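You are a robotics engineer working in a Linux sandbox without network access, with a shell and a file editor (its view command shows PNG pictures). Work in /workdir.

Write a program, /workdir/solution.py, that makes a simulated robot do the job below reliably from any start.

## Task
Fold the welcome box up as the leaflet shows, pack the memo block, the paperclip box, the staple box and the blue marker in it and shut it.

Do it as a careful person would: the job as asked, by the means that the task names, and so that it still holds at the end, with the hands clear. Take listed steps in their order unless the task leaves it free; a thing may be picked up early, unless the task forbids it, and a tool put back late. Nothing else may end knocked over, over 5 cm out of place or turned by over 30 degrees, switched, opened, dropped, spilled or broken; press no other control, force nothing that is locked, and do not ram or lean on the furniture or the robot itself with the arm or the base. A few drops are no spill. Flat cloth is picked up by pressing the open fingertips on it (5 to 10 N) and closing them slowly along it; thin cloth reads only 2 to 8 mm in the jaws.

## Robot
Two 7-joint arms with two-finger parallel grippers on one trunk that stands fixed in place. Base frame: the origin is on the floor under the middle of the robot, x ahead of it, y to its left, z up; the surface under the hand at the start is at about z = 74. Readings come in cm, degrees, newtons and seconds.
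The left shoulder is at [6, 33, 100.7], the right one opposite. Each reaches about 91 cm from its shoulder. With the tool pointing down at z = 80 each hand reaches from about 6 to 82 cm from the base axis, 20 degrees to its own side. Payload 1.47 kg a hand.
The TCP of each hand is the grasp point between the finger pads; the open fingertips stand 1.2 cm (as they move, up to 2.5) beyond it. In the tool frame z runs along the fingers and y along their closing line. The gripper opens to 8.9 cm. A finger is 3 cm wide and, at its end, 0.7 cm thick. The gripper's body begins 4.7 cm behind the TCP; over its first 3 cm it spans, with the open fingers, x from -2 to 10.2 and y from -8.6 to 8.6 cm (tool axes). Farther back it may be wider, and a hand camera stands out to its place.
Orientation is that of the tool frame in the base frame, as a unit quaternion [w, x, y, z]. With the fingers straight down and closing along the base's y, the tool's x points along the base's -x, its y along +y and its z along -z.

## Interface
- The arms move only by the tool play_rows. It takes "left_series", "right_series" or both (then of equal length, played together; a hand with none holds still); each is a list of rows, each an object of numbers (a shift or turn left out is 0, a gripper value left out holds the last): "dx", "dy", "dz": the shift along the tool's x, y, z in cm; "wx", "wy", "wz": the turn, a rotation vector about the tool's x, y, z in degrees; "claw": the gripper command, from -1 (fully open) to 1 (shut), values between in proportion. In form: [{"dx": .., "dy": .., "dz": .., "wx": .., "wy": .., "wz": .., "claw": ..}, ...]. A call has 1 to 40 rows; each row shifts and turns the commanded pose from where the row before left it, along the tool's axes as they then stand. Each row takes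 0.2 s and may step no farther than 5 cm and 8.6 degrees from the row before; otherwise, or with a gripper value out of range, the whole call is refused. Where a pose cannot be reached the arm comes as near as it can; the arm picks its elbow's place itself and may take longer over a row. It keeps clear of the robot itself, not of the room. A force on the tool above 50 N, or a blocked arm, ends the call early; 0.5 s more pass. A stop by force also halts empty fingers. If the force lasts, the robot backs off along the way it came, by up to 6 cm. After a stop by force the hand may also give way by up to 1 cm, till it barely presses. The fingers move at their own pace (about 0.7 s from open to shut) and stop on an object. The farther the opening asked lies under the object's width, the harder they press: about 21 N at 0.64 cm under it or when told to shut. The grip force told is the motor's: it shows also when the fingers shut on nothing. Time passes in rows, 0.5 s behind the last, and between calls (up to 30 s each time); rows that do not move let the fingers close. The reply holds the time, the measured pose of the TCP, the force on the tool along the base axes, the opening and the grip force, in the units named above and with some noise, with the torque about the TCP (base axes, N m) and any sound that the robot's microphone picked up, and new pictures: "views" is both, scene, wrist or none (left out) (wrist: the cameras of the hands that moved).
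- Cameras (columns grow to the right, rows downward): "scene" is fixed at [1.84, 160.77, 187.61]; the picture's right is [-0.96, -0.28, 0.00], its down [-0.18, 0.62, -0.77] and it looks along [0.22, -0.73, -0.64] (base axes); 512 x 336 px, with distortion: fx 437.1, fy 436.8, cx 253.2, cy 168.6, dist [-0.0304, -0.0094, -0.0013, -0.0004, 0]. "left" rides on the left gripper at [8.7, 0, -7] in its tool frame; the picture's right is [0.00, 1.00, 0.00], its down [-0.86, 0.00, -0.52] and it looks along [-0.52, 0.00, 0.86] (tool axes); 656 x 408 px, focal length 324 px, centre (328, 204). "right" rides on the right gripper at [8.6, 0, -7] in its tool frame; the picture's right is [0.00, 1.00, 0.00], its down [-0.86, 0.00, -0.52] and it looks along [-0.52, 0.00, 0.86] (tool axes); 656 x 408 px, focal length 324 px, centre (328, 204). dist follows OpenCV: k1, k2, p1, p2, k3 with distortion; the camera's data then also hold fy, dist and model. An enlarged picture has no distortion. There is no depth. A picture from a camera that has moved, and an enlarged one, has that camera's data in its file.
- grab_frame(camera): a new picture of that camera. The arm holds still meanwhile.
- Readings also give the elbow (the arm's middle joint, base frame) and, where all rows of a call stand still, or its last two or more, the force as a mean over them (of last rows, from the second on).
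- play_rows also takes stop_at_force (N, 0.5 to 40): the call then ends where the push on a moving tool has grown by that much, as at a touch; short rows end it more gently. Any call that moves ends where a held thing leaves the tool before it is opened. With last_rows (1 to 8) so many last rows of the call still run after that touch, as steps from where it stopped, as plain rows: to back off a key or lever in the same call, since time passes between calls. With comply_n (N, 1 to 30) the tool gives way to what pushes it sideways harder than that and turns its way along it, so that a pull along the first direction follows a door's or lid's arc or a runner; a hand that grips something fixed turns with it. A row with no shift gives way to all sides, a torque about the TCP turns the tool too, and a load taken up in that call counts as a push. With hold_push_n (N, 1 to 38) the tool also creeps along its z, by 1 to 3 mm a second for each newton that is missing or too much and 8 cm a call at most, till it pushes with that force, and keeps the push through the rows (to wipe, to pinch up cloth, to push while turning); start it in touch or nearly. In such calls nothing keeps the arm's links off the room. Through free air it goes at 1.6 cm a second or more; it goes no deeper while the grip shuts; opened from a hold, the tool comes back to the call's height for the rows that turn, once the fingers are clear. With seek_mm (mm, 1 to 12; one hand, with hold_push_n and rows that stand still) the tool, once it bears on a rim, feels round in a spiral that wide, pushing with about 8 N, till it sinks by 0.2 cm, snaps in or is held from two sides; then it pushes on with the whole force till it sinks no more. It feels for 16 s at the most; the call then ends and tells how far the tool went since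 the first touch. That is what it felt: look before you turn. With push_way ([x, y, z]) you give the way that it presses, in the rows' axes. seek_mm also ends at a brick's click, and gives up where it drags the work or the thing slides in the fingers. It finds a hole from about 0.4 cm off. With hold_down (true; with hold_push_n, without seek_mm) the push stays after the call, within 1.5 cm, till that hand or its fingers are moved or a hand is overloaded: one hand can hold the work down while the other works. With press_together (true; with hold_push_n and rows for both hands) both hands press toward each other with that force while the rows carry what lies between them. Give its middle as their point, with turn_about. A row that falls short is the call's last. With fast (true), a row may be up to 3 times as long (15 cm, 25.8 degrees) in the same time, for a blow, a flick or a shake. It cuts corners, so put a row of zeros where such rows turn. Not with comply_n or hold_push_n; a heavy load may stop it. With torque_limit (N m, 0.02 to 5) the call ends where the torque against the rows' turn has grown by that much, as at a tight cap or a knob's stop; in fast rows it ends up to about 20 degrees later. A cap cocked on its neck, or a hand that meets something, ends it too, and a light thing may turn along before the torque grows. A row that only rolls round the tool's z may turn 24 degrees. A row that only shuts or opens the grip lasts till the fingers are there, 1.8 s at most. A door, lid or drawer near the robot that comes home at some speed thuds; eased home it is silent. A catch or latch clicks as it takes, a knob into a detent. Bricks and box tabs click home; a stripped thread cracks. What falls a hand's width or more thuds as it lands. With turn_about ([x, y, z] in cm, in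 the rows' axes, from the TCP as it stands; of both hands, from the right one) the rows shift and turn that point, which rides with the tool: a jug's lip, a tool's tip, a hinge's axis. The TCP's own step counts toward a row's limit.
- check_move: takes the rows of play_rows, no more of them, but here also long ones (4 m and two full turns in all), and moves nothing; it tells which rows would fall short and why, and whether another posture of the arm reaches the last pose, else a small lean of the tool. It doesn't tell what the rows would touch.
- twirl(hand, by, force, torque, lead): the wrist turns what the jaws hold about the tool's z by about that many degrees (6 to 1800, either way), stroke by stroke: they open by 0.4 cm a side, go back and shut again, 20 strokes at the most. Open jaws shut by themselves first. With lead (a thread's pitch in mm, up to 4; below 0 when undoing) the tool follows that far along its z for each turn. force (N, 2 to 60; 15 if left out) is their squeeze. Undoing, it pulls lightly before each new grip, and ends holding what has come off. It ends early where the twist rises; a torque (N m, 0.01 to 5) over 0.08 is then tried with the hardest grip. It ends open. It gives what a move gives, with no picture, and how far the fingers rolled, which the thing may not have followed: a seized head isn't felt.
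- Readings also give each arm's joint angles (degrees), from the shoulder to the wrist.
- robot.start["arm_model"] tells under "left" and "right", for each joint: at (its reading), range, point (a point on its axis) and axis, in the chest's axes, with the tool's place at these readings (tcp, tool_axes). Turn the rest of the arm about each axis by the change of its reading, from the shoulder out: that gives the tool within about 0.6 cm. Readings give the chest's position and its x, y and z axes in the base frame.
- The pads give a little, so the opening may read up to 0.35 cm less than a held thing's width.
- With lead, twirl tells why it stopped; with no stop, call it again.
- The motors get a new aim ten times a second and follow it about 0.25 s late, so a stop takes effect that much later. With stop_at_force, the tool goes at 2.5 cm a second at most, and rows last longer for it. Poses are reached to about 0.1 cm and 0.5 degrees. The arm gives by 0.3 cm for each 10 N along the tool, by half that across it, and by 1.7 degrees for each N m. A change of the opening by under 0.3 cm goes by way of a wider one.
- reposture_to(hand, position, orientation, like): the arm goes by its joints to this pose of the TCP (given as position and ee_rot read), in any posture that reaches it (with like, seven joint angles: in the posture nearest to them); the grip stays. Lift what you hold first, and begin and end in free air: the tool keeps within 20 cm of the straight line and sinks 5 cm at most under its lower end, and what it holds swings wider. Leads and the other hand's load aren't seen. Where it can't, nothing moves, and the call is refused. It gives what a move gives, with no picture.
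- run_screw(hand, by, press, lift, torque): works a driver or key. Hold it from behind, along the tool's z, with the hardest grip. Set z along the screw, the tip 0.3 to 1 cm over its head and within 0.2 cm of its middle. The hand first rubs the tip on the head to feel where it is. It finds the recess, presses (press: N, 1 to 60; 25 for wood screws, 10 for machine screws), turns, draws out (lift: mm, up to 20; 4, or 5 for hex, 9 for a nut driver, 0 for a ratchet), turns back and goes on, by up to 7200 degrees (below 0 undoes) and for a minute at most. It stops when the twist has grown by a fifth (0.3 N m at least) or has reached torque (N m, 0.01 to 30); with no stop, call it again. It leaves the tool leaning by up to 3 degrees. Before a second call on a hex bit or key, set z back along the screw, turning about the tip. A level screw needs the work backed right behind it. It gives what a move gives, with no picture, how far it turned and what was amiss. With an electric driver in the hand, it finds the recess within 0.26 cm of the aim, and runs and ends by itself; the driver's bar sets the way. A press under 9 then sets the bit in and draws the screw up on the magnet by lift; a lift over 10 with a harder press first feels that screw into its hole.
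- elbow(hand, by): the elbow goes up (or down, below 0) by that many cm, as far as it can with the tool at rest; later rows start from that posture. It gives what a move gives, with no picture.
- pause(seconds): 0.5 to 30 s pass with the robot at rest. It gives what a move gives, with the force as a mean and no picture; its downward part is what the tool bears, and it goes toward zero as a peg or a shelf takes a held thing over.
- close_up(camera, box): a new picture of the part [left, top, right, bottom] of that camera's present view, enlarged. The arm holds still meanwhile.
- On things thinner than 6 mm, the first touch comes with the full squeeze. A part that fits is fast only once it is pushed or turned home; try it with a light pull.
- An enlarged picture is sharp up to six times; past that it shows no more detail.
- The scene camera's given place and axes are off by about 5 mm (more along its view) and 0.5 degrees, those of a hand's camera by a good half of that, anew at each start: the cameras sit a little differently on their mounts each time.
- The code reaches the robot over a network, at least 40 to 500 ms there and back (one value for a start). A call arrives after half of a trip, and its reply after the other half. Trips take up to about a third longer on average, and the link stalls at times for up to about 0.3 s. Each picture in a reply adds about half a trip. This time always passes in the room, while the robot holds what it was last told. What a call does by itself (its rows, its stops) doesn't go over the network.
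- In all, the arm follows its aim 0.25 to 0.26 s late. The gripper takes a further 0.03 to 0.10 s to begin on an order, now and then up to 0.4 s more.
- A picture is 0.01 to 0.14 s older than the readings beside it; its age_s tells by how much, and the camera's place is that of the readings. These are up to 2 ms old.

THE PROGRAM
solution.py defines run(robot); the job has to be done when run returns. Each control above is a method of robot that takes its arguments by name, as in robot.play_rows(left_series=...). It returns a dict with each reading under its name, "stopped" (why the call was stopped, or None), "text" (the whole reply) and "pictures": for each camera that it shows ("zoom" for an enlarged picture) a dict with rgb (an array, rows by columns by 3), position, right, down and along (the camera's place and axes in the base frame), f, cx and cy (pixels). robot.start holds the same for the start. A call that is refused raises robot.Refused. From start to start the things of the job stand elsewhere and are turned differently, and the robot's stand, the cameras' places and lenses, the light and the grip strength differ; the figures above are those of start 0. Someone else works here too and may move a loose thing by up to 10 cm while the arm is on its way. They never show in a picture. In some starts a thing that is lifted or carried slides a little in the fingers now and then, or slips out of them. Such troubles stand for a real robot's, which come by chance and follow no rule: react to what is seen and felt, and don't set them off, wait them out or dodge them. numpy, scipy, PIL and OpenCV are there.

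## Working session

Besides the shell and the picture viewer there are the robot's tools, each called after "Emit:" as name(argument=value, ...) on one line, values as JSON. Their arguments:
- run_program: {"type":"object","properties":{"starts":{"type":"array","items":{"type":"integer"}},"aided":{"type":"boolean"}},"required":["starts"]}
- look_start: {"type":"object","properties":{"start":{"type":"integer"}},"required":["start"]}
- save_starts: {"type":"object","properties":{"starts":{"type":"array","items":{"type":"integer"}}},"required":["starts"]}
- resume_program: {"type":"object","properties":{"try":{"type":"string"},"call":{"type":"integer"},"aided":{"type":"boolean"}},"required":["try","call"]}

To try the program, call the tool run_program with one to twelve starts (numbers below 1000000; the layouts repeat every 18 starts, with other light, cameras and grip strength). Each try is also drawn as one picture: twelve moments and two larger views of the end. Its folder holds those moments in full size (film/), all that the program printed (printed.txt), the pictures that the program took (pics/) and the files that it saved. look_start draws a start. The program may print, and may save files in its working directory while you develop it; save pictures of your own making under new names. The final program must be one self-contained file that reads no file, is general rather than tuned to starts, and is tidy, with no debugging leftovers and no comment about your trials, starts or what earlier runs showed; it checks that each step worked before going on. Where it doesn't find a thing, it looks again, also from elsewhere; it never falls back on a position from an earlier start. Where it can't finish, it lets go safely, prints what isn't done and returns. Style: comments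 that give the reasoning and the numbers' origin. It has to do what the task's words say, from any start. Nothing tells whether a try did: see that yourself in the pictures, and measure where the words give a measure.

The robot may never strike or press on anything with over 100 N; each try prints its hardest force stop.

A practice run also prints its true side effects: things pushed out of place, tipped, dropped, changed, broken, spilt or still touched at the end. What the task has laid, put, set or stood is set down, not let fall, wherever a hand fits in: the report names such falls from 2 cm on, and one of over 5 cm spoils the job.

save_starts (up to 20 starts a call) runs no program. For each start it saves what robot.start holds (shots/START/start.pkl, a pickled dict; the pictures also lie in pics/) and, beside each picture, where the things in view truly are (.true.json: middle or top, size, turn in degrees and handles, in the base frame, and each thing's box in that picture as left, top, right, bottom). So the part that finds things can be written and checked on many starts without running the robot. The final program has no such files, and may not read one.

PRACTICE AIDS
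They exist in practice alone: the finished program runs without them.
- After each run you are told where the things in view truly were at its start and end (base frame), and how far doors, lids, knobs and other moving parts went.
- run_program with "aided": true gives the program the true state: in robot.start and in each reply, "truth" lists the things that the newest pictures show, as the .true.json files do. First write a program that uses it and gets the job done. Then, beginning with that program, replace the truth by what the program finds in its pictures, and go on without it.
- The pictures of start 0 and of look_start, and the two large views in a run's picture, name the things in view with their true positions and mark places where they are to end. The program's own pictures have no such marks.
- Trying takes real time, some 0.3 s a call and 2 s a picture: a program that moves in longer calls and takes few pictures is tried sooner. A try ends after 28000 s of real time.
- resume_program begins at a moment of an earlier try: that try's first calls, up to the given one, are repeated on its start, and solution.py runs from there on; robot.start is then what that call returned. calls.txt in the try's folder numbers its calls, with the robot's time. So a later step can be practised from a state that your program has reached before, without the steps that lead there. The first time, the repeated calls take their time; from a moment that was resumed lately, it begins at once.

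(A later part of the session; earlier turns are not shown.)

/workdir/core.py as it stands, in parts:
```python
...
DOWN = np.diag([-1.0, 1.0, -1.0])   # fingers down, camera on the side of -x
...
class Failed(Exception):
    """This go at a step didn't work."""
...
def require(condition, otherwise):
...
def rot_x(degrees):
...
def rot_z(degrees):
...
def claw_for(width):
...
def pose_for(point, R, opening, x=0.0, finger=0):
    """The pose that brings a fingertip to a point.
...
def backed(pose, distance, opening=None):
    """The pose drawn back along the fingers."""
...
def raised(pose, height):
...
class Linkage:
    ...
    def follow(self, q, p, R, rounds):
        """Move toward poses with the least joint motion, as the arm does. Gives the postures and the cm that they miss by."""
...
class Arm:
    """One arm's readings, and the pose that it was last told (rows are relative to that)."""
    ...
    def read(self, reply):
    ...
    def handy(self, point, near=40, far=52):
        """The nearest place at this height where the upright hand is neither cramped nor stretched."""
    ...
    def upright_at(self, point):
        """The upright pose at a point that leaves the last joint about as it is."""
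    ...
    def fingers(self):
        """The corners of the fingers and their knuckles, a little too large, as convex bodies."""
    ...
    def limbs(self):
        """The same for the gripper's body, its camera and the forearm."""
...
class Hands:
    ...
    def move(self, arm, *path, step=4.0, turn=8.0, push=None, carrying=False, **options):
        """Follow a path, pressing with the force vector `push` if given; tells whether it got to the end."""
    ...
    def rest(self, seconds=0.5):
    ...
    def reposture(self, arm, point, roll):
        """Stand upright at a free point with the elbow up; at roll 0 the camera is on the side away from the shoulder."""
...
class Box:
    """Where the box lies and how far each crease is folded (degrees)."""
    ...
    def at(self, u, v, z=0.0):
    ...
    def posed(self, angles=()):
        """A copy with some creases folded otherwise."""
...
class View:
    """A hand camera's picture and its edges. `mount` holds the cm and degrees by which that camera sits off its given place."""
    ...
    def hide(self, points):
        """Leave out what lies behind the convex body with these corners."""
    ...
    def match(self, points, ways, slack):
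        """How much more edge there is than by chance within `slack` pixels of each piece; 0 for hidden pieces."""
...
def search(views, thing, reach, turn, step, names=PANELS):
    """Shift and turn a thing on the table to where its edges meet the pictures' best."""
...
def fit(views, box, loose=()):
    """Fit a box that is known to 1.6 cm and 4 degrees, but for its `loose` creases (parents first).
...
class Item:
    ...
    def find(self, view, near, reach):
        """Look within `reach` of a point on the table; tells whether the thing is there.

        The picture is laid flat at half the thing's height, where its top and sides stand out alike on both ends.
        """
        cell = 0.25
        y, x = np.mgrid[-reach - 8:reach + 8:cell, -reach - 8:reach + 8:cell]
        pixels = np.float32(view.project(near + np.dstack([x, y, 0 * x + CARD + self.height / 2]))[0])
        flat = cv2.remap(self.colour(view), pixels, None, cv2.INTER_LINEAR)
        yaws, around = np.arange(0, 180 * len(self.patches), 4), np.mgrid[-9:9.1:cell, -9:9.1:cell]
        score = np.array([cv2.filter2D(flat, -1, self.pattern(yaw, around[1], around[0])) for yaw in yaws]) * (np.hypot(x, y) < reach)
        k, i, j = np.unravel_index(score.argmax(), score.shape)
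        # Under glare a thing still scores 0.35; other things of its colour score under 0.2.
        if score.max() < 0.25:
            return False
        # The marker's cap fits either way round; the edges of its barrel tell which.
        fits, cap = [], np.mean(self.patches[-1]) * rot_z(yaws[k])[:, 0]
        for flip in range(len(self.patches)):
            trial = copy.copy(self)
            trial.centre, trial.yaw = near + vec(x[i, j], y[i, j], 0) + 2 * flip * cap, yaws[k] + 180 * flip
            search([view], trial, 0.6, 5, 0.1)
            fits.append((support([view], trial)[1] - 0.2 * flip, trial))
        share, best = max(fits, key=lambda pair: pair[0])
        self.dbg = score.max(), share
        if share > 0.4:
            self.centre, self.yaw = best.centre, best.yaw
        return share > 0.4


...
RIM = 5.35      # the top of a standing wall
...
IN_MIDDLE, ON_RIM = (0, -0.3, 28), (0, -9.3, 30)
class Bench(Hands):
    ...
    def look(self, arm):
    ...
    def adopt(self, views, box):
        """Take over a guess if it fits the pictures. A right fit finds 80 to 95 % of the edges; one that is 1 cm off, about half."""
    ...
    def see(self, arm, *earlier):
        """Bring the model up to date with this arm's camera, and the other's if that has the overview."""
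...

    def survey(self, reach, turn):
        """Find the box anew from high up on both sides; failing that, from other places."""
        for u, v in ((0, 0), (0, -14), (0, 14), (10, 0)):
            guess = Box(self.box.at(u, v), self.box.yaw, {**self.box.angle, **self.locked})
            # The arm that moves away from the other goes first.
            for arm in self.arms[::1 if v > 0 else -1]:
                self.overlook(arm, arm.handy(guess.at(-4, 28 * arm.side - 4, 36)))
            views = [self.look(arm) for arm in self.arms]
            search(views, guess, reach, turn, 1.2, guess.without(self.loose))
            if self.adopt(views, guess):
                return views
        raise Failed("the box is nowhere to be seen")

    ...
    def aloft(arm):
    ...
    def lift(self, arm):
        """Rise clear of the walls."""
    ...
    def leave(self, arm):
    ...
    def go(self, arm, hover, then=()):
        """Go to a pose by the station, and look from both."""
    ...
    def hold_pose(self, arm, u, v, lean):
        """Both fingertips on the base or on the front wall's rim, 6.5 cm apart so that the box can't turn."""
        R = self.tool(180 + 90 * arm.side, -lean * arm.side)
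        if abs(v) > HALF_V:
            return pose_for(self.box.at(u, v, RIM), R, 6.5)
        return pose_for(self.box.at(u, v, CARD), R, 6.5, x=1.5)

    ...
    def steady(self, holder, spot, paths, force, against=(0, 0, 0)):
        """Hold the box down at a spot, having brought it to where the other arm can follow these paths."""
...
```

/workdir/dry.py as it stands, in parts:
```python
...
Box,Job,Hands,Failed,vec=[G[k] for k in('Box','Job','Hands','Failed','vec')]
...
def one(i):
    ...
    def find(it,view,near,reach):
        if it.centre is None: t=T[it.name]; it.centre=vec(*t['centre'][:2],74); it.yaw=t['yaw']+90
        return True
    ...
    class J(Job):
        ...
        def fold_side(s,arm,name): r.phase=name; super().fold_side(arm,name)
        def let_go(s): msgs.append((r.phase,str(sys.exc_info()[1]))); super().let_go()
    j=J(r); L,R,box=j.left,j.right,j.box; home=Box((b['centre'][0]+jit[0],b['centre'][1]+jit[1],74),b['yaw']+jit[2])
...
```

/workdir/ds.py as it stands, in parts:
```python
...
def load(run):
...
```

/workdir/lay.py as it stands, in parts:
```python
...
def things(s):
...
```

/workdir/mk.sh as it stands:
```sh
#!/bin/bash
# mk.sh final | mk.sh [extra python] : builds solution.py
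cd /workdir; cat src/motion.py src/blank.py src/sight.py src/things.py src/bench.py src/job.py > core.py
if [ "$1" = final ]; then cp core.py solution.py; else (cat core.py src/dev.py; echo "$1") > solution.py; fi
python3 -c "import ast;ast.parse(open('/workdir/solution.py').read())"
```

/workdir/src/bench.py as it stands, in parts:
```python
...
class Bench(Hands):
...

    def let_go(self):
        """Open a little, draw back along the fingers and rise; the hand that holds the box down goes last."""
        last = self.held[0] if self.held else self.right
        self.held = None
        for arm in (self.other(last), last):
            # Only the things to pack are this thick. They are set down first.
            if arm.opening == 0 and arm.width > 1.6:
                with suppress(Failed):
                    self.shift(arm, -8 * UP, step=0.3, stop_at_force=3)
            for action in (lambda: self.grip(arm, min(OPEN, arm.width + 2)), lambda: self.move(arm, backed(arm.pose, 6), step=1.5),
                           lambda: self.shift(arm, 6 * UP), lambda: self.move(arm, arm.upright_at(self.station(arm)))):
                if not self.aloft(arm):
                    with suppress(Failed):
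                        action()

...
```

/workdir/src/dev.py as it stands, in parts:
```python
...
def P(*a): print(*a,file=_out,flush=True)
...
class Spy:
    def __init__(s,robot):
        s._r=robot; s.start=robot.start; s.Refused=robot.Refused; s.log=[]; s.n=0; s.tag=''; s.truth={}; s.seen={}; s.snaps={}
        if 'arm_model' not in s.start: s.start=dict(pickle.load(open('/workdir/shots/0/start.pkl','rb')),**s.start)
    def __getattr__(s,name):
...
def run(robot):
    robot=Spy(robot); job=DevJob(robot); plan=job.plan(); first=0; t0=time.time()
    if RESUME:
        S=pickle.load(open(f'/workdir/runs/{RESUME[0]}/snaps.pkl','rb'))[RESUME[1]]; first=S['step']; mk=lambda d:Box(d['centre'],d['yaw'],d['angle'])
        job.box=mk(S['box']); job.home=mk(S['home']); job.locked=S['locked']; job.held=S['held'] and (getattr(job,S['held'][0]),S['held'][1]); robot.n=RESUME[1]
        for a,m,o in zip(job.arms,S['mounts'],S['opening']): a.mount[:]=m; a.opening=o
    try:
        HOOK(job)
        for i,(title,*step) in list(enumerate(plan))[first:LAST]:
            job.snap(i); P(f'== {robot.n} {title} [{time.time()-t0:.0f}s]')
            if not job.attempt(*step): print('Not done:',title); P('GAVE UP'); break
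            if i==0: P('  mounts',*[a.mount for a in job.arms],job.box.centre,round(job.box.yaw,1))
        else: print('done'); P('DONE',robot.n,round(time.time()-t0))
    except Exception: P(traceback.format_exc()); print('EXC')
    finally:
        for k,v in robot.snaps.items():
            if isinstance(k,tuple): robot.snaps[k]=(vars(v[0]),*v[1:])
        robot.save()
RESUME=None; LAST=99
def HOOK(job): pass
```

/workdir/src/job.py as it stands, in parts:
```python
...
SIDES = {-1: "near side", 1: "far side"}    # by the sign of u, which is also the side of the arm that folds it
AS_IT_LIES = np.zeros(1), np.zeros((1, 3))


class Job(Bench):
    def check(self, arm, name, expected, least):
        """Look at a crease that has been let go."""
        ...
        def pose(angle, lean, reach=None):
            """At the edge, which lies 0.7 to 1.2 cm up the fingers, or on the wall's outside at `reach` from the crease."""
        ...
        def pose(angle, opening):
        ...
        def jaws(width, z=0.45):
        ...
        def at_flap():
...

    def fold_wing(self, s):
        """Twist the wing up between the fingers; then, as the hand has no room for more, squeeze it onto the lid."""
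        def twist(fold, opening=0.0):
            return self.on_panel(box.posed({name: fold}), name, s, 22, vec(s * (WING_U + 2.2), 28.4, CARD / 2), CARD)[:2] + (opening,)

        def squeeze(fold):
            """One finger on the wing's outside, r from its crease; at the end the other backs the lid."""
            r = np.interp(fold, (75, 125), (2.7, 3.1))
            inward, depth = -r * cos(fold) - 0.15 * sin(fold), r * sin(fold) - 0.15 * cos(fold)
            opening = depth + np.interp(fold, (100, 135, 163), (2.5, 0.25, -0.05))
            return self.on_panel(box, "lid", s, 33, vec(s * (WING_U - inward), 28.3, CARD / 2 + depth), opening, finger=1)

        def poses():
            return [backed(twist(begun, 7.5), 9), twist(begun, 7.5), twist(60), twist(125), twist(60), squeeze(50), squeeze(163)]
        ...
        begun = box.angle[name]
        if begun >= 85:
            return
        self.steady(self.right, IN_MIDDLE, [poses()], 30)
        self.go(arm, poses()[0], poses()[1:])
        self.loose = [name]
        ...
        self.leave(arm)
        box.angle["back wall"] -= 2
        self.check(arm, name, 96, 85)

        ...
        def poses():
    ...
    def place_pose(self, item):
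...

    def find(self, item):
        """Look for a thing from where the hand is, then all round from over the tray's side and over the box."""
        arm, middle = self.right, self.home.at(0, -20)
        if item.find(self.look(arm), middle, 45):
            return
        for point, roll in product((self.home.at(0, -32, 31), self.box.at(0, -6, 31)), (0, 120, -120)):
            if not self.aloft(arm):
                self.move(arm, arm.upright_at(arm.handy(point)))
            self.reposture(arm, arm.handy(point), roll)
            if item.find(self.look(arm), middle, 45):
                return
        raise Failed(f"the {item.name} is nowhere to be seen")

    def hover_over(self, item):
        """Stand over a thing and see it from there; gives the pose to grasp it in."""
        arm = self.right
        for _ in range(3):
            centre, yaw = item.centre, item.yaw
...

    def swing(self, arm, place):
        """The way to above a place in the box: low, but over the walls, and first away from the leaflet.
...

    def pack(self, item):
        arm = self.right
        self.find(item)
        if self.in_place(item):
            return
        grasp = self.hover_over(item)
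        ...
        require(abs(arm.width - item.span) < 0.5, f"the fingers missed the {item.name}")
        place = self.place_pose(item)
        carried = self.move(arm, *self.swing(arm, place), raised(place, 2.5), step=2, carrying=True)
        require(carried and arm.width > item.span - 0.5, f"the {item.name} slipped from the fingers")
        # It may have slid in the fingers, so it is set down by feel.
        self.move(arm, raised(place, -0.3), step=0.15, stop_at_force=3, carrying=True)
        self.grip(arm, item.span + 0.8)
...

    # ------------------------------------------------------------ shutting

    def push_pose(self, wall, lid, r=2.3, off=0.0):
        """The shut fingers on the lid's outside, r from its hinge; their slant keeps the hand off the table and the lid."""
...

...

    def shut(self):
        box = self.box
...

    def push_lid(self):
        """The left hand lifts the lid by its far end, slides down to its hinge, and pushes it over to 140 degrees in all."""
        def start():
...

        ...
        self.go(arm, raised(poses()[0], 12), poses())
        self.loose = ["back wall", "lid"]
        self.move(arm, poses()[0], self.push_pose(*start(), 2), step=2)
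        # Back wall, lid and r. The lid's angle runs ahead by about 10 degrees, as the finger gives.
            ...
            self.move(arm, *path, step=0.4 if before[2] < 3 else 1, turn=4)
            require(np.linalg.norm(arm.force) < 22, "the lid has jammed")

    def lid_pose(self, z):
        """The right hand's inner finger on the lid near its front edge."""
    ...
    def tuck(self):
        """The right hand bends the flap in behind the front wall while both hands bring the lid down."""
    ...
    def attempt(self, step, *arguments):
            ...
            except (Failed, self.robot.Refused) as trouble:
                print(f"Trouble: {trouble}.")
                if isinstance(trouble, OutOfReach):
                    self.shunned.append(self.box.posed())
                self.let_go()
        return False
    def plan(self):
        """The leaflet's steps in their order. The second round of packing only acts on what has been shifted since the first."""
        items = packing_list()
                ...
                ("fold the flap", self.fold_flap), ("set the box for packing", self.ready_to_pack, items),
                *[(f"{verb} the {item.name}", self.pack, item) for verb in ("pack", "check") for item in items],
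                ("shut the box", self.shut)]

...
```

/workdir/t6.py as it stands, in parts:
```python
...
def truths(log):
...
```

View /workdir/v/a.png

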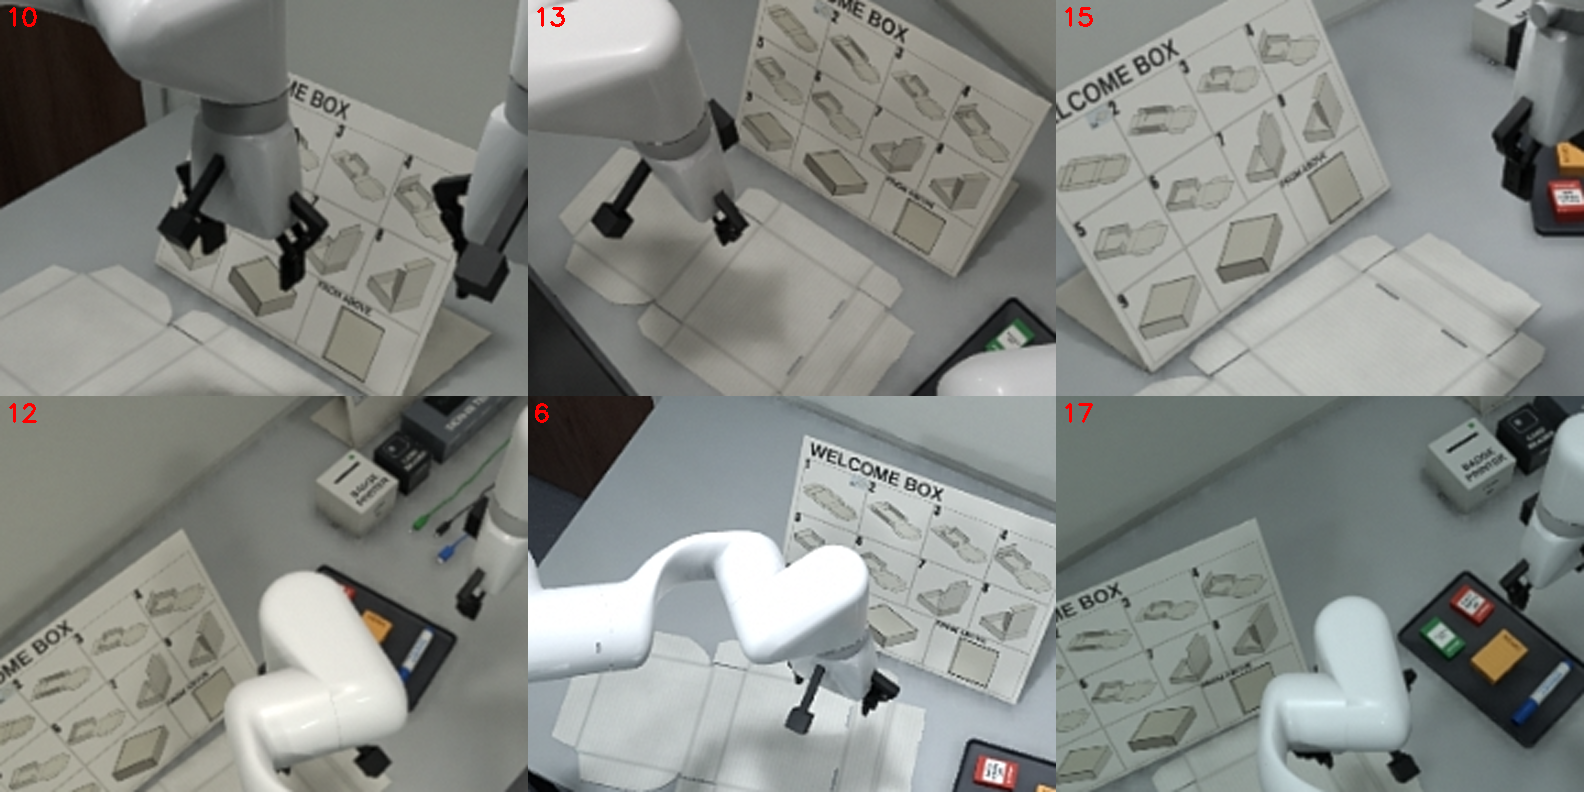

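```bash
cd /workdir && cat > rv.py <<'E'
# replay of fits from a dev run
from t6 import *
M=pickle.load(open('/workdir/shots/0/start.pkl','rb'))
class Run:
    def __init__(s,d):
        s.d=d; s.log=pickle.load(open(d+'/log.pkl','rb')); s.snaps=pickle.load(open(d+'/snaps.pkl','rb')); s.TT=truths(s.log); s.off=s.log[0]['n']
        s.mounts=dict(zip(('left','right'),s.snaps[max(k for k in s.snaps if not isinstance(k,tuple))]['mounts']))
        s.out=open(d+'/out.txt').read().split('\n')
    def view(s,n):
        st=dict(M)
        for e in s.log[:n-s.off+1]: st.update({k:v for k,v in e['r'].items() if k.startswith(('left_','right_'))})
        A={a:Arm(a,st) for a in('left','right')}; c=e['kw']['camera']; o=A['left' if c=='right' else 'right']
        v=View(e['r']['pictures'][c],s.mounts[c])
        for b in A[c].fingers()+o.fingers()+o.limbs(): v.hide(b)
        return v
    def case(s,n):
        b,loose,k=s.snaps['fit',n]; ns=[e['n'] for e in s.log[:n-s.off+1] if e['name']=='grab_frame'][-k:]
        return [s.view(i) for i in ns],Box(b['centre'],b['yaw'],b['angle']),loose
    def calls(s,pat): return [int(l.split()[0]) for l in s.out if re.match(r'\d+ '+pat,l)]
    def later(s,n,name):
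        return next((T[name]['now'] for T in s.TT[n-s.off:] if name in T and T[name]['n']>=n),np.nan)
def runs(*a): return sorted(sum((glob.glob(f'runs/{x}*') for x in a),[]))
E
cat > t8.py <<'E'
from rv import *
import multiprocessing as mp
def one(d):
    R=Run(d); o=d[5:]
    for n in R.calls('check<fold_wing'):
        V,b,loose=R.case(n); w=loose[0]; o+=f" | {w[:4]} true {R.later(n,w):.0f}/{R.later(n,'back wall'):.0f}"
        for L,dB,ex in(([w],0,96),(['back wall',w],2,96),(['back wall',w],2,104),(['back wall',w],2,86)):
            g=b.posed({w:ex}); g.angle['back wall']+=dB; s=fit(V,g,L); o+=f"  {g.angle[w]:.0f}/{g.angle['back wall']:.0f} {s:.2f}"
    return o
if __name__=='__main__':
    for o in mp.Pool(2).imap(one,runs('053','054')): print(o,flush=True)
E
OMP_NUM_THREADS=1 python3 t8.py
```

```text
053_start15 | far  true 96/36  96/35 0.89  96/35 0.89  96/35 0.89  96/35 0.89 | near true 94/35  92/34 0.87  91/34 0.86  93/34 0.86  91/34 0.86
053_start8 | far  true 97/35  95/35 0.92  94/34 0.92  94/34 0.92  94/34 0.92 | near true 97/34  95/34 0.95  96/34 0.95  96/34 0.95  96/34 0.95
054_start18 | far  true 98/36  94/35 0.91  95/35 0.92  95/35 0.92  97/35 0.92 | near true 94/36  94/34 0.94  97/35 0.93  97/35 0.93  97/35 0.93
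054_start21 | far  true 96/37  94/35 0.93  94/36 0.93  94/36 0.93  94/36 0.93 | near true 92/37  89/35 0.94  92/35 0.94  92/35 0.94  92/35 0.94
054_start24 | far  true 93/36  89/35 0.95  92/36 0.95  92/36 0.95  92/36 0.95 | near true 96/35  91/33 0.92  92/33 0.93  93/34 0.93  92/33 0.93
054_start25 | far  true 94/37  94/36 0.93  94/37 0.93  94/37 0.93  94/37 0.93 | near true 96/36  92/35 0.91  97/35 0.90  97/35 0.90  97/35 0.90
054_start27 | far  true 94/37  93/36 0.93  94/36 0.94  94/36 0.94  71/37 0.91 | near true 83/38  125/34 0.73  83/38 0.94  88/38 0.93  83/38 0.94
054_start28 | far  true 96/37  94/36 0.93  95/37 0.92  95/37 0.92  96/37 0.92 | near true 93/37  89/36 0.94  93/37 0.95  93/37 0.95  93/37 0.95
054_start29 | far  true 96/36  96/35 0.91  98/35 0.91  98/35 0.92  97/35 0.92 | near true 94/35  89/34 0.94  92/35 0.95  92/35 0.95  92/35 0.95
054_start31 | far  true 95/36  94/35 0.93  94/35 0.93  94/35 0.93  93/35 0.93 | near true 98/36  97/34 0.93  96/34 0.93  96/34 0.93  96/34 0.93
054_start34 | far  true 94/35  97/34 0.93  97/34 0.93  97/34 0.93  97/34 0.93 | near true 93/35  92/34 0.89  95/34 0.88  95/34 0.88  95/34 0.88
054_start35 | far  true 95/36  97/36 0.94  98/36 0.92  98/36 0.92  97/36 0.92 | near true 96/36  92/35 0.91  97/35 0.91  97/35 0.91  97/35 0.91
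```

```bash
cd /workdir && cp src/job.py src/job_old4.py && python3 - <<'E'
s=open('src/job.py').read()
def rep(a,b,n=1):
    global s
    assert s.count(a)==n,(a,s.count(a)); s=s.replace(a,b)
# wings
rep("r = np.interp(fold, (75, 125), (2.7, 3.1))","r = np.interp(fold, (75, 125), (2.7, 3.4))")
rep("(2.5, 0.25, -0.05))","(2.5, 0.25, -0.25))")
rep("""        if begun >= 85:
            return
        self.steady(self.right, IN_MIDDLE, [poses()], 30)
""","""        if begun >= WING_CLEARS:
            return
        self.steady(self.right, spot, [poses()], 30 if spot is IN_MIDDLE else 20)
""")
rep("def fold_wing(self, s):","def fold_wing(self, s, spot=IN_MIDDLE):")
rep("""        box.angle["back wall"] -= 2
        self.check(arm, name, 96, 85)""","""        self.loose = ["back wall", name]
        self.check(arm, name, 98, WING_CLEARS)""")
rep("""AS_IT_LIES = np.zeros(1), np.zeros((1, 3))
""","""AS_IT_LIES = np.zeros(1), np.zeros((1, 3))
WING_CLEARS = 89    # folded less than 88 degrees, a wing's tip comes down on the side wall
""")
# finding
a=s.index("    def find(self, item):"); b=s.index("    def hover_over")
s=s[:a]+'''    def find(self, item):
        """Look for a thing from where the hand is, then all round from over the tray's side and over the box."""
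        def seen():
            return item.find(self.look(arm), (tray + self.box.centre) / 2, np.linalg.norm(tray - self.box.centre) / 2 + 25)
        # The tray stands 35 to 50 cm from the blank's base, beyond its front end.
        arm, tray = self.right, self.home.at(0, -45)
        if seen():
            return
        for point, roll in product((self.home.at(0, -32, 31), self.box.at(0, -6, 31)), (0, 120, -120)):
            if not self.aloft(arm):
                self.move(arm, arm.upright_at(arm.handy(point)))
            self.reposture(arm, arm.handy(point), roll)
            if seen():
                return
        raise Failed(f"the {item.name} is nowhere to be seen")

'''+s[b:]
rep("""        place = self.place_pose(item)
        carried = self.move(arm, *self.swing(arm, place), raised(place, 2.5), step=2, carrying=True)
        require(carried and arm.width > item.span - 0.5, f"the {item.name} slipped from the fingers")
        # It may have slid in the fingers, so it is set down by feel.
""","""        bear(*self.swing(arm, self.place_pose(item)))
        # The box is loose and may have been moved meanwhile.
        self.follow([self.look(self.left)])
        place = self.place_pose(item)
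        bear(raised(place, 6.5), raised(place, 2.5))
        # The thing may have slid in the fingers, so it is set down by feel.
""")
rep("""    def pack(self, item):
        arm = self.right
""","""    def pack(self, item):
        def bear(*path):
            require(self.move(arm, *path, step=2, carrying=True) and arm.width > item.span - 0.5, f"the {item.name} slipped from the fingers")
        arm = self.right
""")
rep("""    # ------------------------------------------------------------ shutting
""","""    def pack_all(self, items):
        \"\"\"Pack what isn't in its place. A thing that gives trouble is tried again last, as a neighbour may be in its way.\"\"\"
        for _ in items:
            items.append(items.pop(0))
            self.pack(items[-1])

    # ------------------------------------------------------------ shutting
""")
a=s.index("    def shut(self):"); b=s.index("    def push_lid")
s=s[:a]+'''    def shut(self, items):
        box, arm = self.box, self.right
        if box.angle["back wall"] + box.angle["lid"] < 160:
            for s in (1, -1):
                self.fold_wing(s, ON_RIM)
            self.push_lid()
            self.tuck()
        else:
            self.go(arm, self.lid_pose(11), [self.lid_pose(5.5)])
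            self.move(arm, self.lid_pose(5.5), step=0.4, stop_at_force=15)
        self.lift(arm)
        for each in self.arms:
            self.leave(each)
        # The open box has nearly the outline of the shut one, but its contents show.
        view = self.look(arm)
        require(not any(item.find(view, box.centre, 10) for item in items), "the lid has sprung open")
        box.angle.update({"back wall": 88, "lid": 91, "flap": 88})
        self.loose = ["lid"]
        self.see(arm)
        require(box.angle["back wall"] + box.angle["lid"] >= 175, "the lid isn't down")

'''+s[b:]
rep("""        self.loose = ["back wall", "lid"]
        self.move(arm, poses()[0]""","""        self.loose = ["back wall", "lid", "far wing", "near wing"]
        self.move(arm, poses()[0]""")
rep("""            require(np.linalg.norm(arm.force) < 22, "the lid has jammed")""","""            # The creases push back with up to 8 N; a wing that lands on a wall, with 15.
            require(np.linalg.norm(arm.force) < 12, "the lid has jammed")""")
rep("""The second round of packing only acts on what has been shifted since the first.""","""Checking only acts on what has been shifted since it was packed.""")
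rep("""                *[(f"{verb} the {item.name}", self.pack, item) for verb in ("pack", "check") for item in items],
                ("shut the box", self.shut)]""","""                ("pack the four things", self.pack_all, items), ("check them", self.pack_all, items), ("shut the box", self.shut, items)]""")
open('src/job.py','w').write(s)

s=open('src/bench.py').read()
rep("""    def survey(self, reach, turn):""","""    def follow(self, views):
        \"\"\"The same for a box that may have been pushed by 10 cm.\"\"\"
        if not self.adopt(views, self.box.posed(self.locked)):
            guess = self.box.posed(self.locked)
            search(views, guess, 12, 30, 1.2)
            require(self.adopt(views, guess), "the box isn't where it was")

    def survey(self, reach, turn):""")
rep("""            return pose_for(self.box.at(u, v, RIM), R, 6.5)""","""            return pose_for(self.box.at(u, v, RIM), R, 6.5, x=0.5)""")
open('src/bench.py','w').write(s)

s=open('src/things.py').read()
rep("""        if share > 0.4:
            self.centre, self.yaw = best.centre, best.yaw
        return share > 0.4""","""        # The thing shows 85 % of its outline or more; a plug of its colour, up to 55 %.
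        if share > 0.65:
            self.centre, self.yaw = best.centre, best.yaw
        return share > 0.65""")
open('src/things.py','w').write(s)
E
grep -n "x=0.5" src/bench.py; python3 - <<'E'
exec(open('/workdir/core.py').read())
R=rot_x(30)@rot_z(90)@DOWN; print(R.round(2))
E
```

```text
205:            return pose_for(self.box.at(u, v, RIM), R, 6.5, x=0.5)
[[-0.   -1.    0.  ]
 [-0.87  0.    0.5 ]
 [-0.5   0.   -0.87]]
```

```bash
cd /workdir && python3 - <<'E'
s=open('src/job.py').read()
def rep(a,b,n=1):
    global s
    assert s.count(a)==n,(a,s.count(a)); s=s.replace(a,b)
rep("        for _ in items:\n","        for _ in range(len(items)):\n")
a=s.index("    def shut(self, items):"); b=s.index("    def lid_pose")
s=s[:a]+'''    def shut(self, items):
        box, arm = self.box, self.right
        if box.angle["back wall"] < 60:
            for s in (1, -1):
                self.fold_wing(s, ON_RIM)
            stages = self.reach_under_lid()
            try:
                self.push_lid(stages)
                self.tuck()
            except Failed as trouble:
                self.let_go(trouble)
        else:
            self.go(arm, self.lid_pose(11), [self.lid_pose(5.5)])
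            self.move(arm, self.lid_pose(5.5), step=0.4, stop_at_force=15)
        self.lift(arm)
        for each in self.arms:
            self.leave(each)
        # An open box has all the edges of a shut one, but its contents show.
        view = self.look(arm)
        if any(item.find(view, box.centre, 10) for item in items):
            box.angle.update({"back wall": 42, "lid": 14})
            self.loose = ["lid", "far wing", "near wing"]
        else:
            box.angle.update({"back wall": 88, "lid": 91, "flap": 88})
            self.loose = ["lid"]
        self.see(arm)
        require(box.angle["back wall"] + box.angle["lid"] >= 175, "the lid isn't down")

    def reach_under_lid(self):
        """Bring the left hand under the lid's far end. Gives the stages of the push: back wall, lid and r."""
        def start():
            return min(box.angle["back wall"], 40), min(box.angle["lid"], 0), 15.5

        def poses():
            return [backed(self.push_pose(*start(), 2), 7), self.push_pose(50, 12), self.push_pose(88, 28), self.push_pose(89, 86)]
        box, arm = self.box, self.left
        self.steady(self.right, ON_RIM, [poses()], 20)
        self.go(arm, raised(poses()[0], 12), poses())
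        self.move(arm, poses()[0], self.push_pose(*start(), 2), step=2)
        # The lid's angle runs ahead by about 10 degrees, as the finger gives.
        return [start(), (47, 17, 15.5), (52, 12, 2.3), (88, 28, 2.3), (89, 42, 2.3), (89, 52, 2.3), (89, 60, 2.3)]

    def push_lid(self, stages):
        """The left hand lifts the lid by its far end, slides down to its hinge, and pushes it over to 140 degrees in all."""
        for before, after in pairwise(stages):
            path = [self.push_pose(*stage) for stage in np.linspace(before, after, 7)[1:]]
            self.move(self.left, *path, step=0.4 if before[2] < 3 else 1, turn=4)
            # The creases push back with up to 8 N; a wing that lands on a wall, with 15.
            require(np.linalg.norm(self.left.force) < 12, "the lid has jammed")

'''+s[b:]
rep("""                print(f"Trouble: {trouble}.")
                if isinstance(trouble, OutOfReach):
                    self.shunned.append(self.box.posed())
                self.let_go()""","""                if isinstance(trouble, OutOfReach):
                    self.shunned.append(self.box.posed())
                self.let_go(trouble)""")
open('src/job.py','w').write(s)
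s=open('src/bench.py').read()
rep("""    def let_go(self):
        \"\"\"Open a little, draw back along the fingers and rise; the hand that holds the box down goes last.\"\"\"
""","""    def let_go(self, trouble):
        \"\"\"Open a little, draw back along the fingers and rise; the hand that holds the box down goes last.\"\"\"
        print(f"Trouble: {trouble}.")
""")
open('src/bench.py','w').write(s)
s=open('src/dev.py').read()
rep("def let_go(s):","def let_go(s,t):"); rep("super().let_go()","super().let_go(t)")
rep("""            s.n+=1
""","""            if s.faults and name not in('grab_frame','check_move'):
                st=[f'{x.name}:{x.line}' for x in traceback.extract_stack()]
                for F in list(s.faults):
                    if any(x.startswith(F[0]+':') and F[1] in x for x in st):
                        F[2]-=1
                        if F[2]==0:
                            s.faults.remove(F); P('INJECT',s.n,F[0],F[1],F[3:] and F[3].__name__)
                            if len(F)<4: raise Failed('injected')
                            kw=F[3](s.job,kw) or kw
            s.n+=1
""")
rep("s.snaps={}\n","s.snaps={}; s.faults=[]\n")
rep("plan=job.plan(); first=0;","plan=job.plan(); robot.job=job; first=0;")
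rep("first=S['step'];","first=RESUME[2] if RESUME[2:] else S['step'];")
rep("""        HOOK(job)
""","")
rep("""            if i==0: P('  mounts'""","""            if i==0: HOOK(job); P('  mounts'""")
rep("""    try:
        for i,(title""","""    try:
        if RESUME: HOOK(job)
        for i,(title""")
s+='''
LAY=[(38,30),(46,18),(40,21),(40,9),(46,22),(43,22),(45.5,6),(49,7),(38,21.5),(39,11),(41,16),(41,20),(49,20),(41,-.6),(45.5,22),(57,22),(51,28),(48,29)]
YAW=[23,3,-7,13,10,-8,15,17,-20,12,-6,-17,-8,12,-11,1,1,-7]
def layout(job): return int(np.argmin(np.linalg.norm(np.array(LAY)-job.home.centre[:2],axis=1)+abs(np.array(YAW)-job.home.yaw)/2))
def drop(job,kw):
    r=kw['right_series']; r[len(r)//3]['claw']=-1
def misplace(job,kw): kw['right_series'][0]['dx']+=1.8
def moved(job,kw): job.box.centre=job.box.centre+vec(-3,5,0); job.box.yaw+=8
def short(job,kw):
    for k in kw:
        if 'series' in k: kw[k]=[{}]
def weak(job,kw):
    for r in kw['left_series']:
        if 'claw' in r: r['claw']=min(r['claw'],claw_for(2.1))
def weakblind(job,kw):
    weak(job,kw); ck=job.check
    def once(arm,name,e,l): job.check=ck; ck(arm,name,e,0); job.box.angle[name]=96; job.locked[name]=96
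    job.check=once; pl=job.push_lid
    def pl2(st): job.locked.pop('near wing',0); job.locked.pop('far wing',0); pl(st)
    job.push_lid=pl2
FT=dict(D0=['swing_up','p + ahead',1],D0f=['swing_up','p + ahead',3],D=['fold_side','pose(150',1],E=['fold_side','rest(14)',2],F=['fold_ear','0.15 - tight',2],F2=['fold_ear','0.15 - tight',3],
 G0=['raise_front','rest(5)',1],G1=['roll_front','(105, 120',1],G2=['latch_front','jaws(3.1, 1.2)',1],G3=['latch_front','vec(u, 0, z)',1],
 I0=['take_flap','at_flap(), step=2',1],I1=['raise_back','self.leave(holder)',1],I2=['raise_back','push=-8',3],B=['fold_wing','backed(squeeze(50), 5)',2],J=['fold_flap','rest(8)',1],
 W=['fold_wing','np.linspace(50, 163',2,weak],A=['fold_wing','np.linspace(50, 163',2,weakblind],T0=['tuck','right, off,',1],T1=['tuck','lid_pose(7.9)',1],
 K=['pack','raised(place, 2.5)',2,misplace],K4=['pack','raised(place, 2.5)',4,misplace],L=['pack','self.swing',2,drop],L4=['pack','self.swing',4,drop],M=['pack','self.swing',3,moved],M0=['fold_ear','self.go(',1,moved])
def inject(table):
    def H(job):
        job.robot.faults=[list(FT[k]) for k in table.get(layout(job),'').split()]; P('layout',layout(job),table.get(layout(job)))
    return H
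'''
open('src/dev.py','w').write(s)
s=open('dry.py').read()
rep("def let_go(s): msgs.append((r.phase,str(sys.exc_info()[1]))); super().let_go()","def let_go(s,t): msgs.append((r.phase,str(t))); super().let_go(t)")
rep("        if it.centre is None:","        if reach==10: return False\n        if it.centre is None:")
open('dry.py','w').write(s)
E
./mk.sh "HOOK=inject({1:'D0 W T0',2:'D B K',4:'E I0 L',5:'F I1 M',12:'D0f J T1',14:'G0 I2 K4',15:'A',8:'',7:'',16:'M0 G1',3:'F2 G2 L4',6:'G3'})"; OMP_NUM_THREADS=1 python3 dry.py 8 13 | cut -c1-400
```

```text
8 [38. 22.] -20 t=755  | front wall: err=-1.0r@140
13 [41. -1.] 12 t=782  | 
```

Emit:
run_program(starts=[19,20,22,23,30,32,33,26,7,52,39,42], aided=true)

```text
start 19: the program ran to its end; ended at 1143 s after 613 calls; force stops 0; side effects: none; picture: runs/055_start19/film.png
truly, at the start (base frame, cm): welcome box middle [45.7, 18.2, 74.1], turned 3.0 degrees; memo block middle [55.0, -18.9, 75.3], turned -18.0 degrees; welcome box inside top [45.7, 18.4, 74.3], turned 3.0 degrees; paperclip box middle [47.4, -12.8, 75.4], turned -102.0 degrees; staple box middle [45.8, -20.2, 75.3], turned -109.0 degrees; blue marker middle [63.5, -20.9, 75.3], turned 166.0 degrees; welcome box front wall middle [46.3, 6.5, 74.1], turned to -0.0 degrees (shut 90.0, open 0.0); welcome box wall top middle [46.4, 3.6, 74.1], turned to -0.0 degrees (shut 90.0, open 0.0); welcome box inner wall middle [46.6, 0.8, 74.1], turned to -0.0 degrees (shut 90.0, open 0.0); welcome box left side middle [33.5, 17.6, 74.1], turned to 0.0 degrees (shut 90.0, open 0.0); welcome box left front ear middle [34.1, 5.9, 74.1], turned to -0.0 degrees (shut 90.0, open 0.0); welcome box right side middle [57.9, 18.8, 74.1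], turned to 0.0 degrees (shut 90.0, open 0.0); welcome box right front ear middle [58.5, 7.1, 74.1], turned to -0.0 degrees (shut 90.0, open 0.0); welcome box back wall middle [45.1, 29.9, 74.1], turned to -0.0 degrees (shut 90.0, open 0.0); welcome box left back ear middle [32.9, 29.3, 74.1], turned to 0.0 degrees (shut 90.0, open 0.0); welcome box right back ear middle [57.3, 30.5, 74.1], turned to 0.0 degrees (shut 90.0, open 0.0)
truly, at the end (base frame, cm): welcome box middle [43.8, 21.1, 74.1], turned 14.0 degrees; welcome box wall top middle [46.0, 12.5, 79.3], turned to 88.6 degrees (shut 90.0, open 0.0); welcome box lid flap middle [45.8, 13.4, 77.3], turned to 87.8 degrees (shut 90.0, open 0.0); welcome box front wall middle [46.1, 12.2, 76.7], turned to 89.4 degrees (shut 90.0, open 0.0); welcome box inner wall middle [45.9, 12.9, 76.8], turned to 90.6 degrees (shut 90.0, open 0.0); welcome box lid middle [43.7, 21.8, 79.4], turned to 91.8 degrees (shut 90.0, open 0.0); welcome box back wall middle [41.6, 30.1, 76.7], turned to 87.5 degrees (shut 90.0, open 0.0); welcome box left side middle [34.5, 18.8, 76.7], turned to 89.6 degrees (shut 90.0, open 0.0); stationery tray middle [54.5, -18.8, 74.7], turned -106.0 degrees; welcome box right side middle [53.2, 23.5, 76.7], turned to 89.7 degrees (shut 90.0, open 0.0); welcome box leaflet middle [72.4, 28.9, 87.3], turned -92.0 degrees
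truly, parts that move: welcome box front wall turns from 90 (shut) to 0 (open) degrees: -0 at the start, -0 to 91.2 on the way, 89.4 at the end; welcome box wall top turns from 90 (shut) to 0 (open) degrees: -0 at the start, -0 to 96.2 on the way, 88.6 at the end; welcome box inner wall turns from 90 (shut) to 0 (open) degrees: -0 at the start, -0 to 110 on the way, 90.6 at the end; welcome box left side turns from 90 (shut) to 0 (open) degrees: 0 at the start, 0 to 146.8 on the way, 89.6 at the end; welcome box left front ear turns from 90 (shut) to 0 (open) degrees: -0 at the start, -28.1 to 160 on the way, 89.6 at the end; welcome box right side turns from 90 (shut) to 0 (open) degrees: 0 at the start, 0 to 151.3 on the way, 89.7 at the end; welcome box right front ear turns from 90 (shut) to 0 (open) degrees: -0 at the start, -46.7 to 159 on the way, 89.6 at the end; welcome box back wall turns from 90 (shut) to 0 (open) degrees: -0 at the start, -2.4 to 90.8 on the way, 87.5 at the end
Trouble: injected.
Trouble: the box isn't where it was.
Trouble: the box isn't where it was.
Trouble: injected.
Trouble: the lid isn't down.
done

start 20: the program ran to its end; ended at 357 s after 217 calls; force stops 0; side effects: none; picture: runs/055_start20/film.png
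truly, at the start (base frame, cm): welcome box middle [40.1, 21.3, 74.1], turned -7.0 degrees; memo block middle [44.8, -14.9, 75.3], turned -27.0 degrees; welcome box inside top [40.2, 21.5, 74.3], turned -7.0 degrees; paperclip box middle [38.2, -7.7, 75.4], turned -111.0 degrees; staple box middle [35.5, -14.8, 75.3], turned -118.0 degrees; blue marker middle [53.0, -18.2, 75.3], turned 158.0 degrees; welcome box right side middle [52.3, 19.9, 74.1], turned to 0.0 degrees (shut 90.0, open 0.0); welcome box leaflet middle [69.9, 21.6, 87.3], turned -90.0 degrees; welcome box right front ear middle [50.9, 8.2, 74.1], turned to -0.0 degrees (shut 90.0, open 0.0); stationery tray middle [44.4, -14.7, 74.7], turned -115.0 degrees; welcome box front wall middle [38.8, 9.7, 74.1], turned to -0.0 degrees (shut 90.0, open 0.0); blue marker cap middle [51.1, -22.6, 75.3], turned 158.0 degrees; welcome box right back ear middle [53.6, 31.5, 74.1], turned to 0.0 degrees (shut 90.0, open 0.0); welcome box wall top middle [38.4, 6.8, 74.1], turned to -0.0 degrees (shut 90.0, open 0.0); welcome box back wall middle [41.5, 33.0, 74.1], turned to -0.0 degrees (shut 90.0, open 0.0); welcome box inner wall middle [38.1, 4.0, 74.1], turned to -0.0 degrees (shut 90.0, open 0.0)
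truly, at the end (base frame, cm): welcome box middle [40.3, 22.0, 74.1], turned -7.0 degrees; memo block middle [44.8, -14.9, 75.3], turned -27.0 degrees; welcome box inside top [40.3, 22.2, 74.3], turned -7.0 degrees; paperclip box middle [38.2, -7.7, 75.4], turned -111.0 degrees; staple box middle [35.5, -14.8, 75.3], turned -118.0 degrees; blue marker middle [53.0, -18.2, 75.3], turned 158.0 degrees; welcome box lid middle [43.0, 44.8, 74.2], turned to -0.0 degrees (shut 90.0, open 0.0); welcome box inner wall middle [38.3, 4.6, 74.2], turned to -0.0 degrees (shut 90.0, open 0.0); welcome box wall top middle [38.6, 7.5, 74.2], turned to -0.0 degrees (shut 90.0, open 0.0); welcome box lid flap middle [44.2, 55.4, 74.1], turned to 0.0 degrees (shut 90.0, open 0.0); welcome box front wall middle [38.9, 10.3, 74.2], turned to 0.2 degrees (shut 90.0, open 0.0); welcome box right lid wing middle [54.1, 43.8, 74.2], turned to -0.0 degrees (shut 90.0, open 0.0); welcome box left lid wing middle [31.9, 46.4, 74.2], turned to 0.0 degrees (shut 90.0, open 0.0); welcome box left front ear middle [26.9, 11.7, 74.9], turned to -0.0 degrees (shut 90.0, open 0.0); welcome box right front ear middle [51.1, 8.9, 74.2], turned to 0.2 degrees (shut 90.0, open 0.0); welcome box back wall middle [41.7, 33.6, 74.2], turned to 0.0 degrees (shut 90.0, open 0.0)
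truly, parts that move: welcome box right side turns from 90 (shut) to 0 (open) degrees: 0 at the start, 0 to 0.2 on the way, 0.2 at the end; welcome box right front ear turns from 90 (shut) to 0 (open) degrees: -0 at the start, -0 to 0.2 on the way, 0.2 at the end; welcome box front wall turns from 90 (shut) to 0 (open) degrees: -0 at the start, -0 to 0.2 on the way, 0.2 at the end; welcome box right back ear turns from 90 (shut) to 0 (open) degrees: 0 at the start, 0 to 0.2 on the way, 0.2 at the end; welcome box wall top turns from 90 (shut) to 0 (open) degrees: -0 at the start, -0 to -0 on the way, -0 at the end; welcome box back wall turns from 90 (shut) to 0 (open) degrees: -0 at the start, -0 to 0.2 on the way, 0 at the end; welcome box inner wall turns from 90 (shut) to 0 (open) degrees: -0 at the start, -0 to -0 on the way, -0 at the end; welcome box lid turns from 90 (shut) to 0 (open) degrees: 0 at the start, -0.2 to 0 on the way, -0 at the end
Trouble: injected.
Trouble: the right arm was stopped.
Trouble: the right arm was stopped.
Trouble: the right arm was stopped.
Trouble: the right arm was stopped.
Trouble: the right arm was stopped.
Not done: fold the side walls

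start 22: the program ran to its end; ended at 826 s after 481 calls; force stops 4, the hardest at 50 N; side effects: none; picture: runs/055_start22/film.png
truly, at the start (base frame, cm): welcome box middle [45.8, 22.0, 74.1], turned 10.0 degrees; memo block middle [57.9, -16.6, 75.3], turned -82.0 degrees; welcome box inside top [45.8, 22.2, 74.3], turned 10.0 degrees; paperclip box middle [60.1, -7.0, 75.4], turned -166.0 degrees; staple box middle [52.7, -8.8, 75.3], turned -173.0 degrees; blue marker middle [59.8, -25.1, 75.3], turned 102.0 degrees; welcome box leaflet middle [72.2, 28.2, 87.3], turned -89.0 degrees; welcome box right side middle [57.9, 24.1, 74.1], turned to 0.0 degrees (shut 90.0, open 0.0); welcome box right front ear middle [59.8, 12.5, 74.1], turned to -0.0 degrees (shut 90.0, open 0.0); blue marker cap middle [55.1, -26.1, 75.3], turned 102.0 degrees; welcome box front wall middle [47.8, 10.5, 74.1], turned to -0.0 degrees (shut 90.0, open 0.0); welcome box right back ear middle [55.9, 35.6, 74.1], turned to 0.0 degrees (shut 90.0, open 0.0); welcome box wall top middle [48.3, 7.6, 74.1], turned to -0.0 degrees (shut 90.0, open 0.0); welcome box back wall middle [43.9, 33.6, 74.1], turned to -0.0 degrees (shut 90.0, open 0.0); welcome box inner wall middle [48.8, 4.8, 74.1], turned to -0.0 degrees (shut 90.0, open 0.0); stationery tray middle [57.8, -16.1, 74.7], turned -170.0 degrees
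truly, at the end (base frame, cm): welcome box middle [45.8, 27.0, 74.1], turned 10.0 degrees; memo block middle [57.9, -16.6, 75.3], turned -82.0 degrees; welcome box inside top [45.8, 27.2, 74.3], turned 10.0 degrees; paperclip box middle [60.1, -7.0, 75.4], turned -166.0 degrees; staple box middle [52.7, -8.8, 75.3], turned -173.0 degrees; blue marker middle [59.8, -25.1, 75.3], turned 102.0 degrees; welcome box inner wall middle [47.6, 17.1, 79.8], turned to 74.6 degrees (shut 90.0, open 0.0); welcome box wall top middle [48.0, 14.9, 78.5], turned to 30.1 degrees (shut 90.0, open 0.0); welcome box lid middle [41.8, 49.6, 74.2], turned to -0.2 degrees (shut 90.0, open 0.0); welcome box lid flap middle [39.9, 60.2, 74.1], turned to 0.0 degrees (shut 90.0, open 0.0); welcome box left front ear middle [40.6, 17.2, 76.8], turned to 91.4 degrees (shut 90.0, open 0.0); welcome box front wall middle [47.7, 16.5, 76.2], turned to 52.1 degrees (shut 90.0, open 0.0); welcome box right lid wing middle [52.8, 51.9, 74.2], turned to 0.0 degrees (shut 90.0, open 0.0); welcome box left lid wing middle [30.7, 48.0, 74.2], turned to 0.0 degrees (shut 90.0, open 0.0); welcome box right back ear middle [51.5, 37.0, 77.2], turned to 90.9 degrees (shut 90.0, open 0.0); welcome box left back ear middle [37.5, 34.5, 76.8], turned to 90.8 degrees (shut 90.0, open 0.0)
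truly, parts that move: welcome box right side turns from 90 (shut) to 0 (open) degrees: 0 at the start, 0 to 145.8 on the way, 78.9 at the end; welcome box right front ear turns from 90 (shut) to 0 (open) degrees: -0 at the start, -24.8 to 160.1 on the way, 91.3 at the end; welcome box front wall turns from 90 (shut) to 0 (open) degrees: -0 at the start, -0 to 91.1 on the way, 52.1 at the end; welcome box right back ear turns from 90 (shut) to 0 (open) degrees: 0 at the start, -24.8 to 160 on the way, 90.9 at the end; welcome box wall top turns from 90 (shut) to 0 (open) degrees: -0 at the start, -0 to 58.3 on the way, 30.1 at the end; welcome box back wall turns from 90 (shut) to 0 (open) degrees: -0 at the start, -0 to 0.3 on the way, 0.1 at the end; welcome box inner wall turns from 90 (shut) to 0 (open) degrees: -0 at the start, -0 to 123.5 on the way, 74.6 at the end; welcome box lid turns from 90 (shut) to 0 (open) degrees: 0 at the start, -0.3 to 0 on the way, -0.2 at the end
Trouble: injected.
Trouble: the right arm was stopped.
Trouble: the right arm was stopped.
Trouble: the right arm was stopped.
Trouble: the tabs haven't clicked home.
Trouble: the tabs haven't clicked home.
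Trouble: the right arm was stopped.
Not done: fold the front wall

start 23: the program ran to its end; ended at 1260 s after 625 calls; force stops 0; side effects: none; picture: runs/055_start23/film.png
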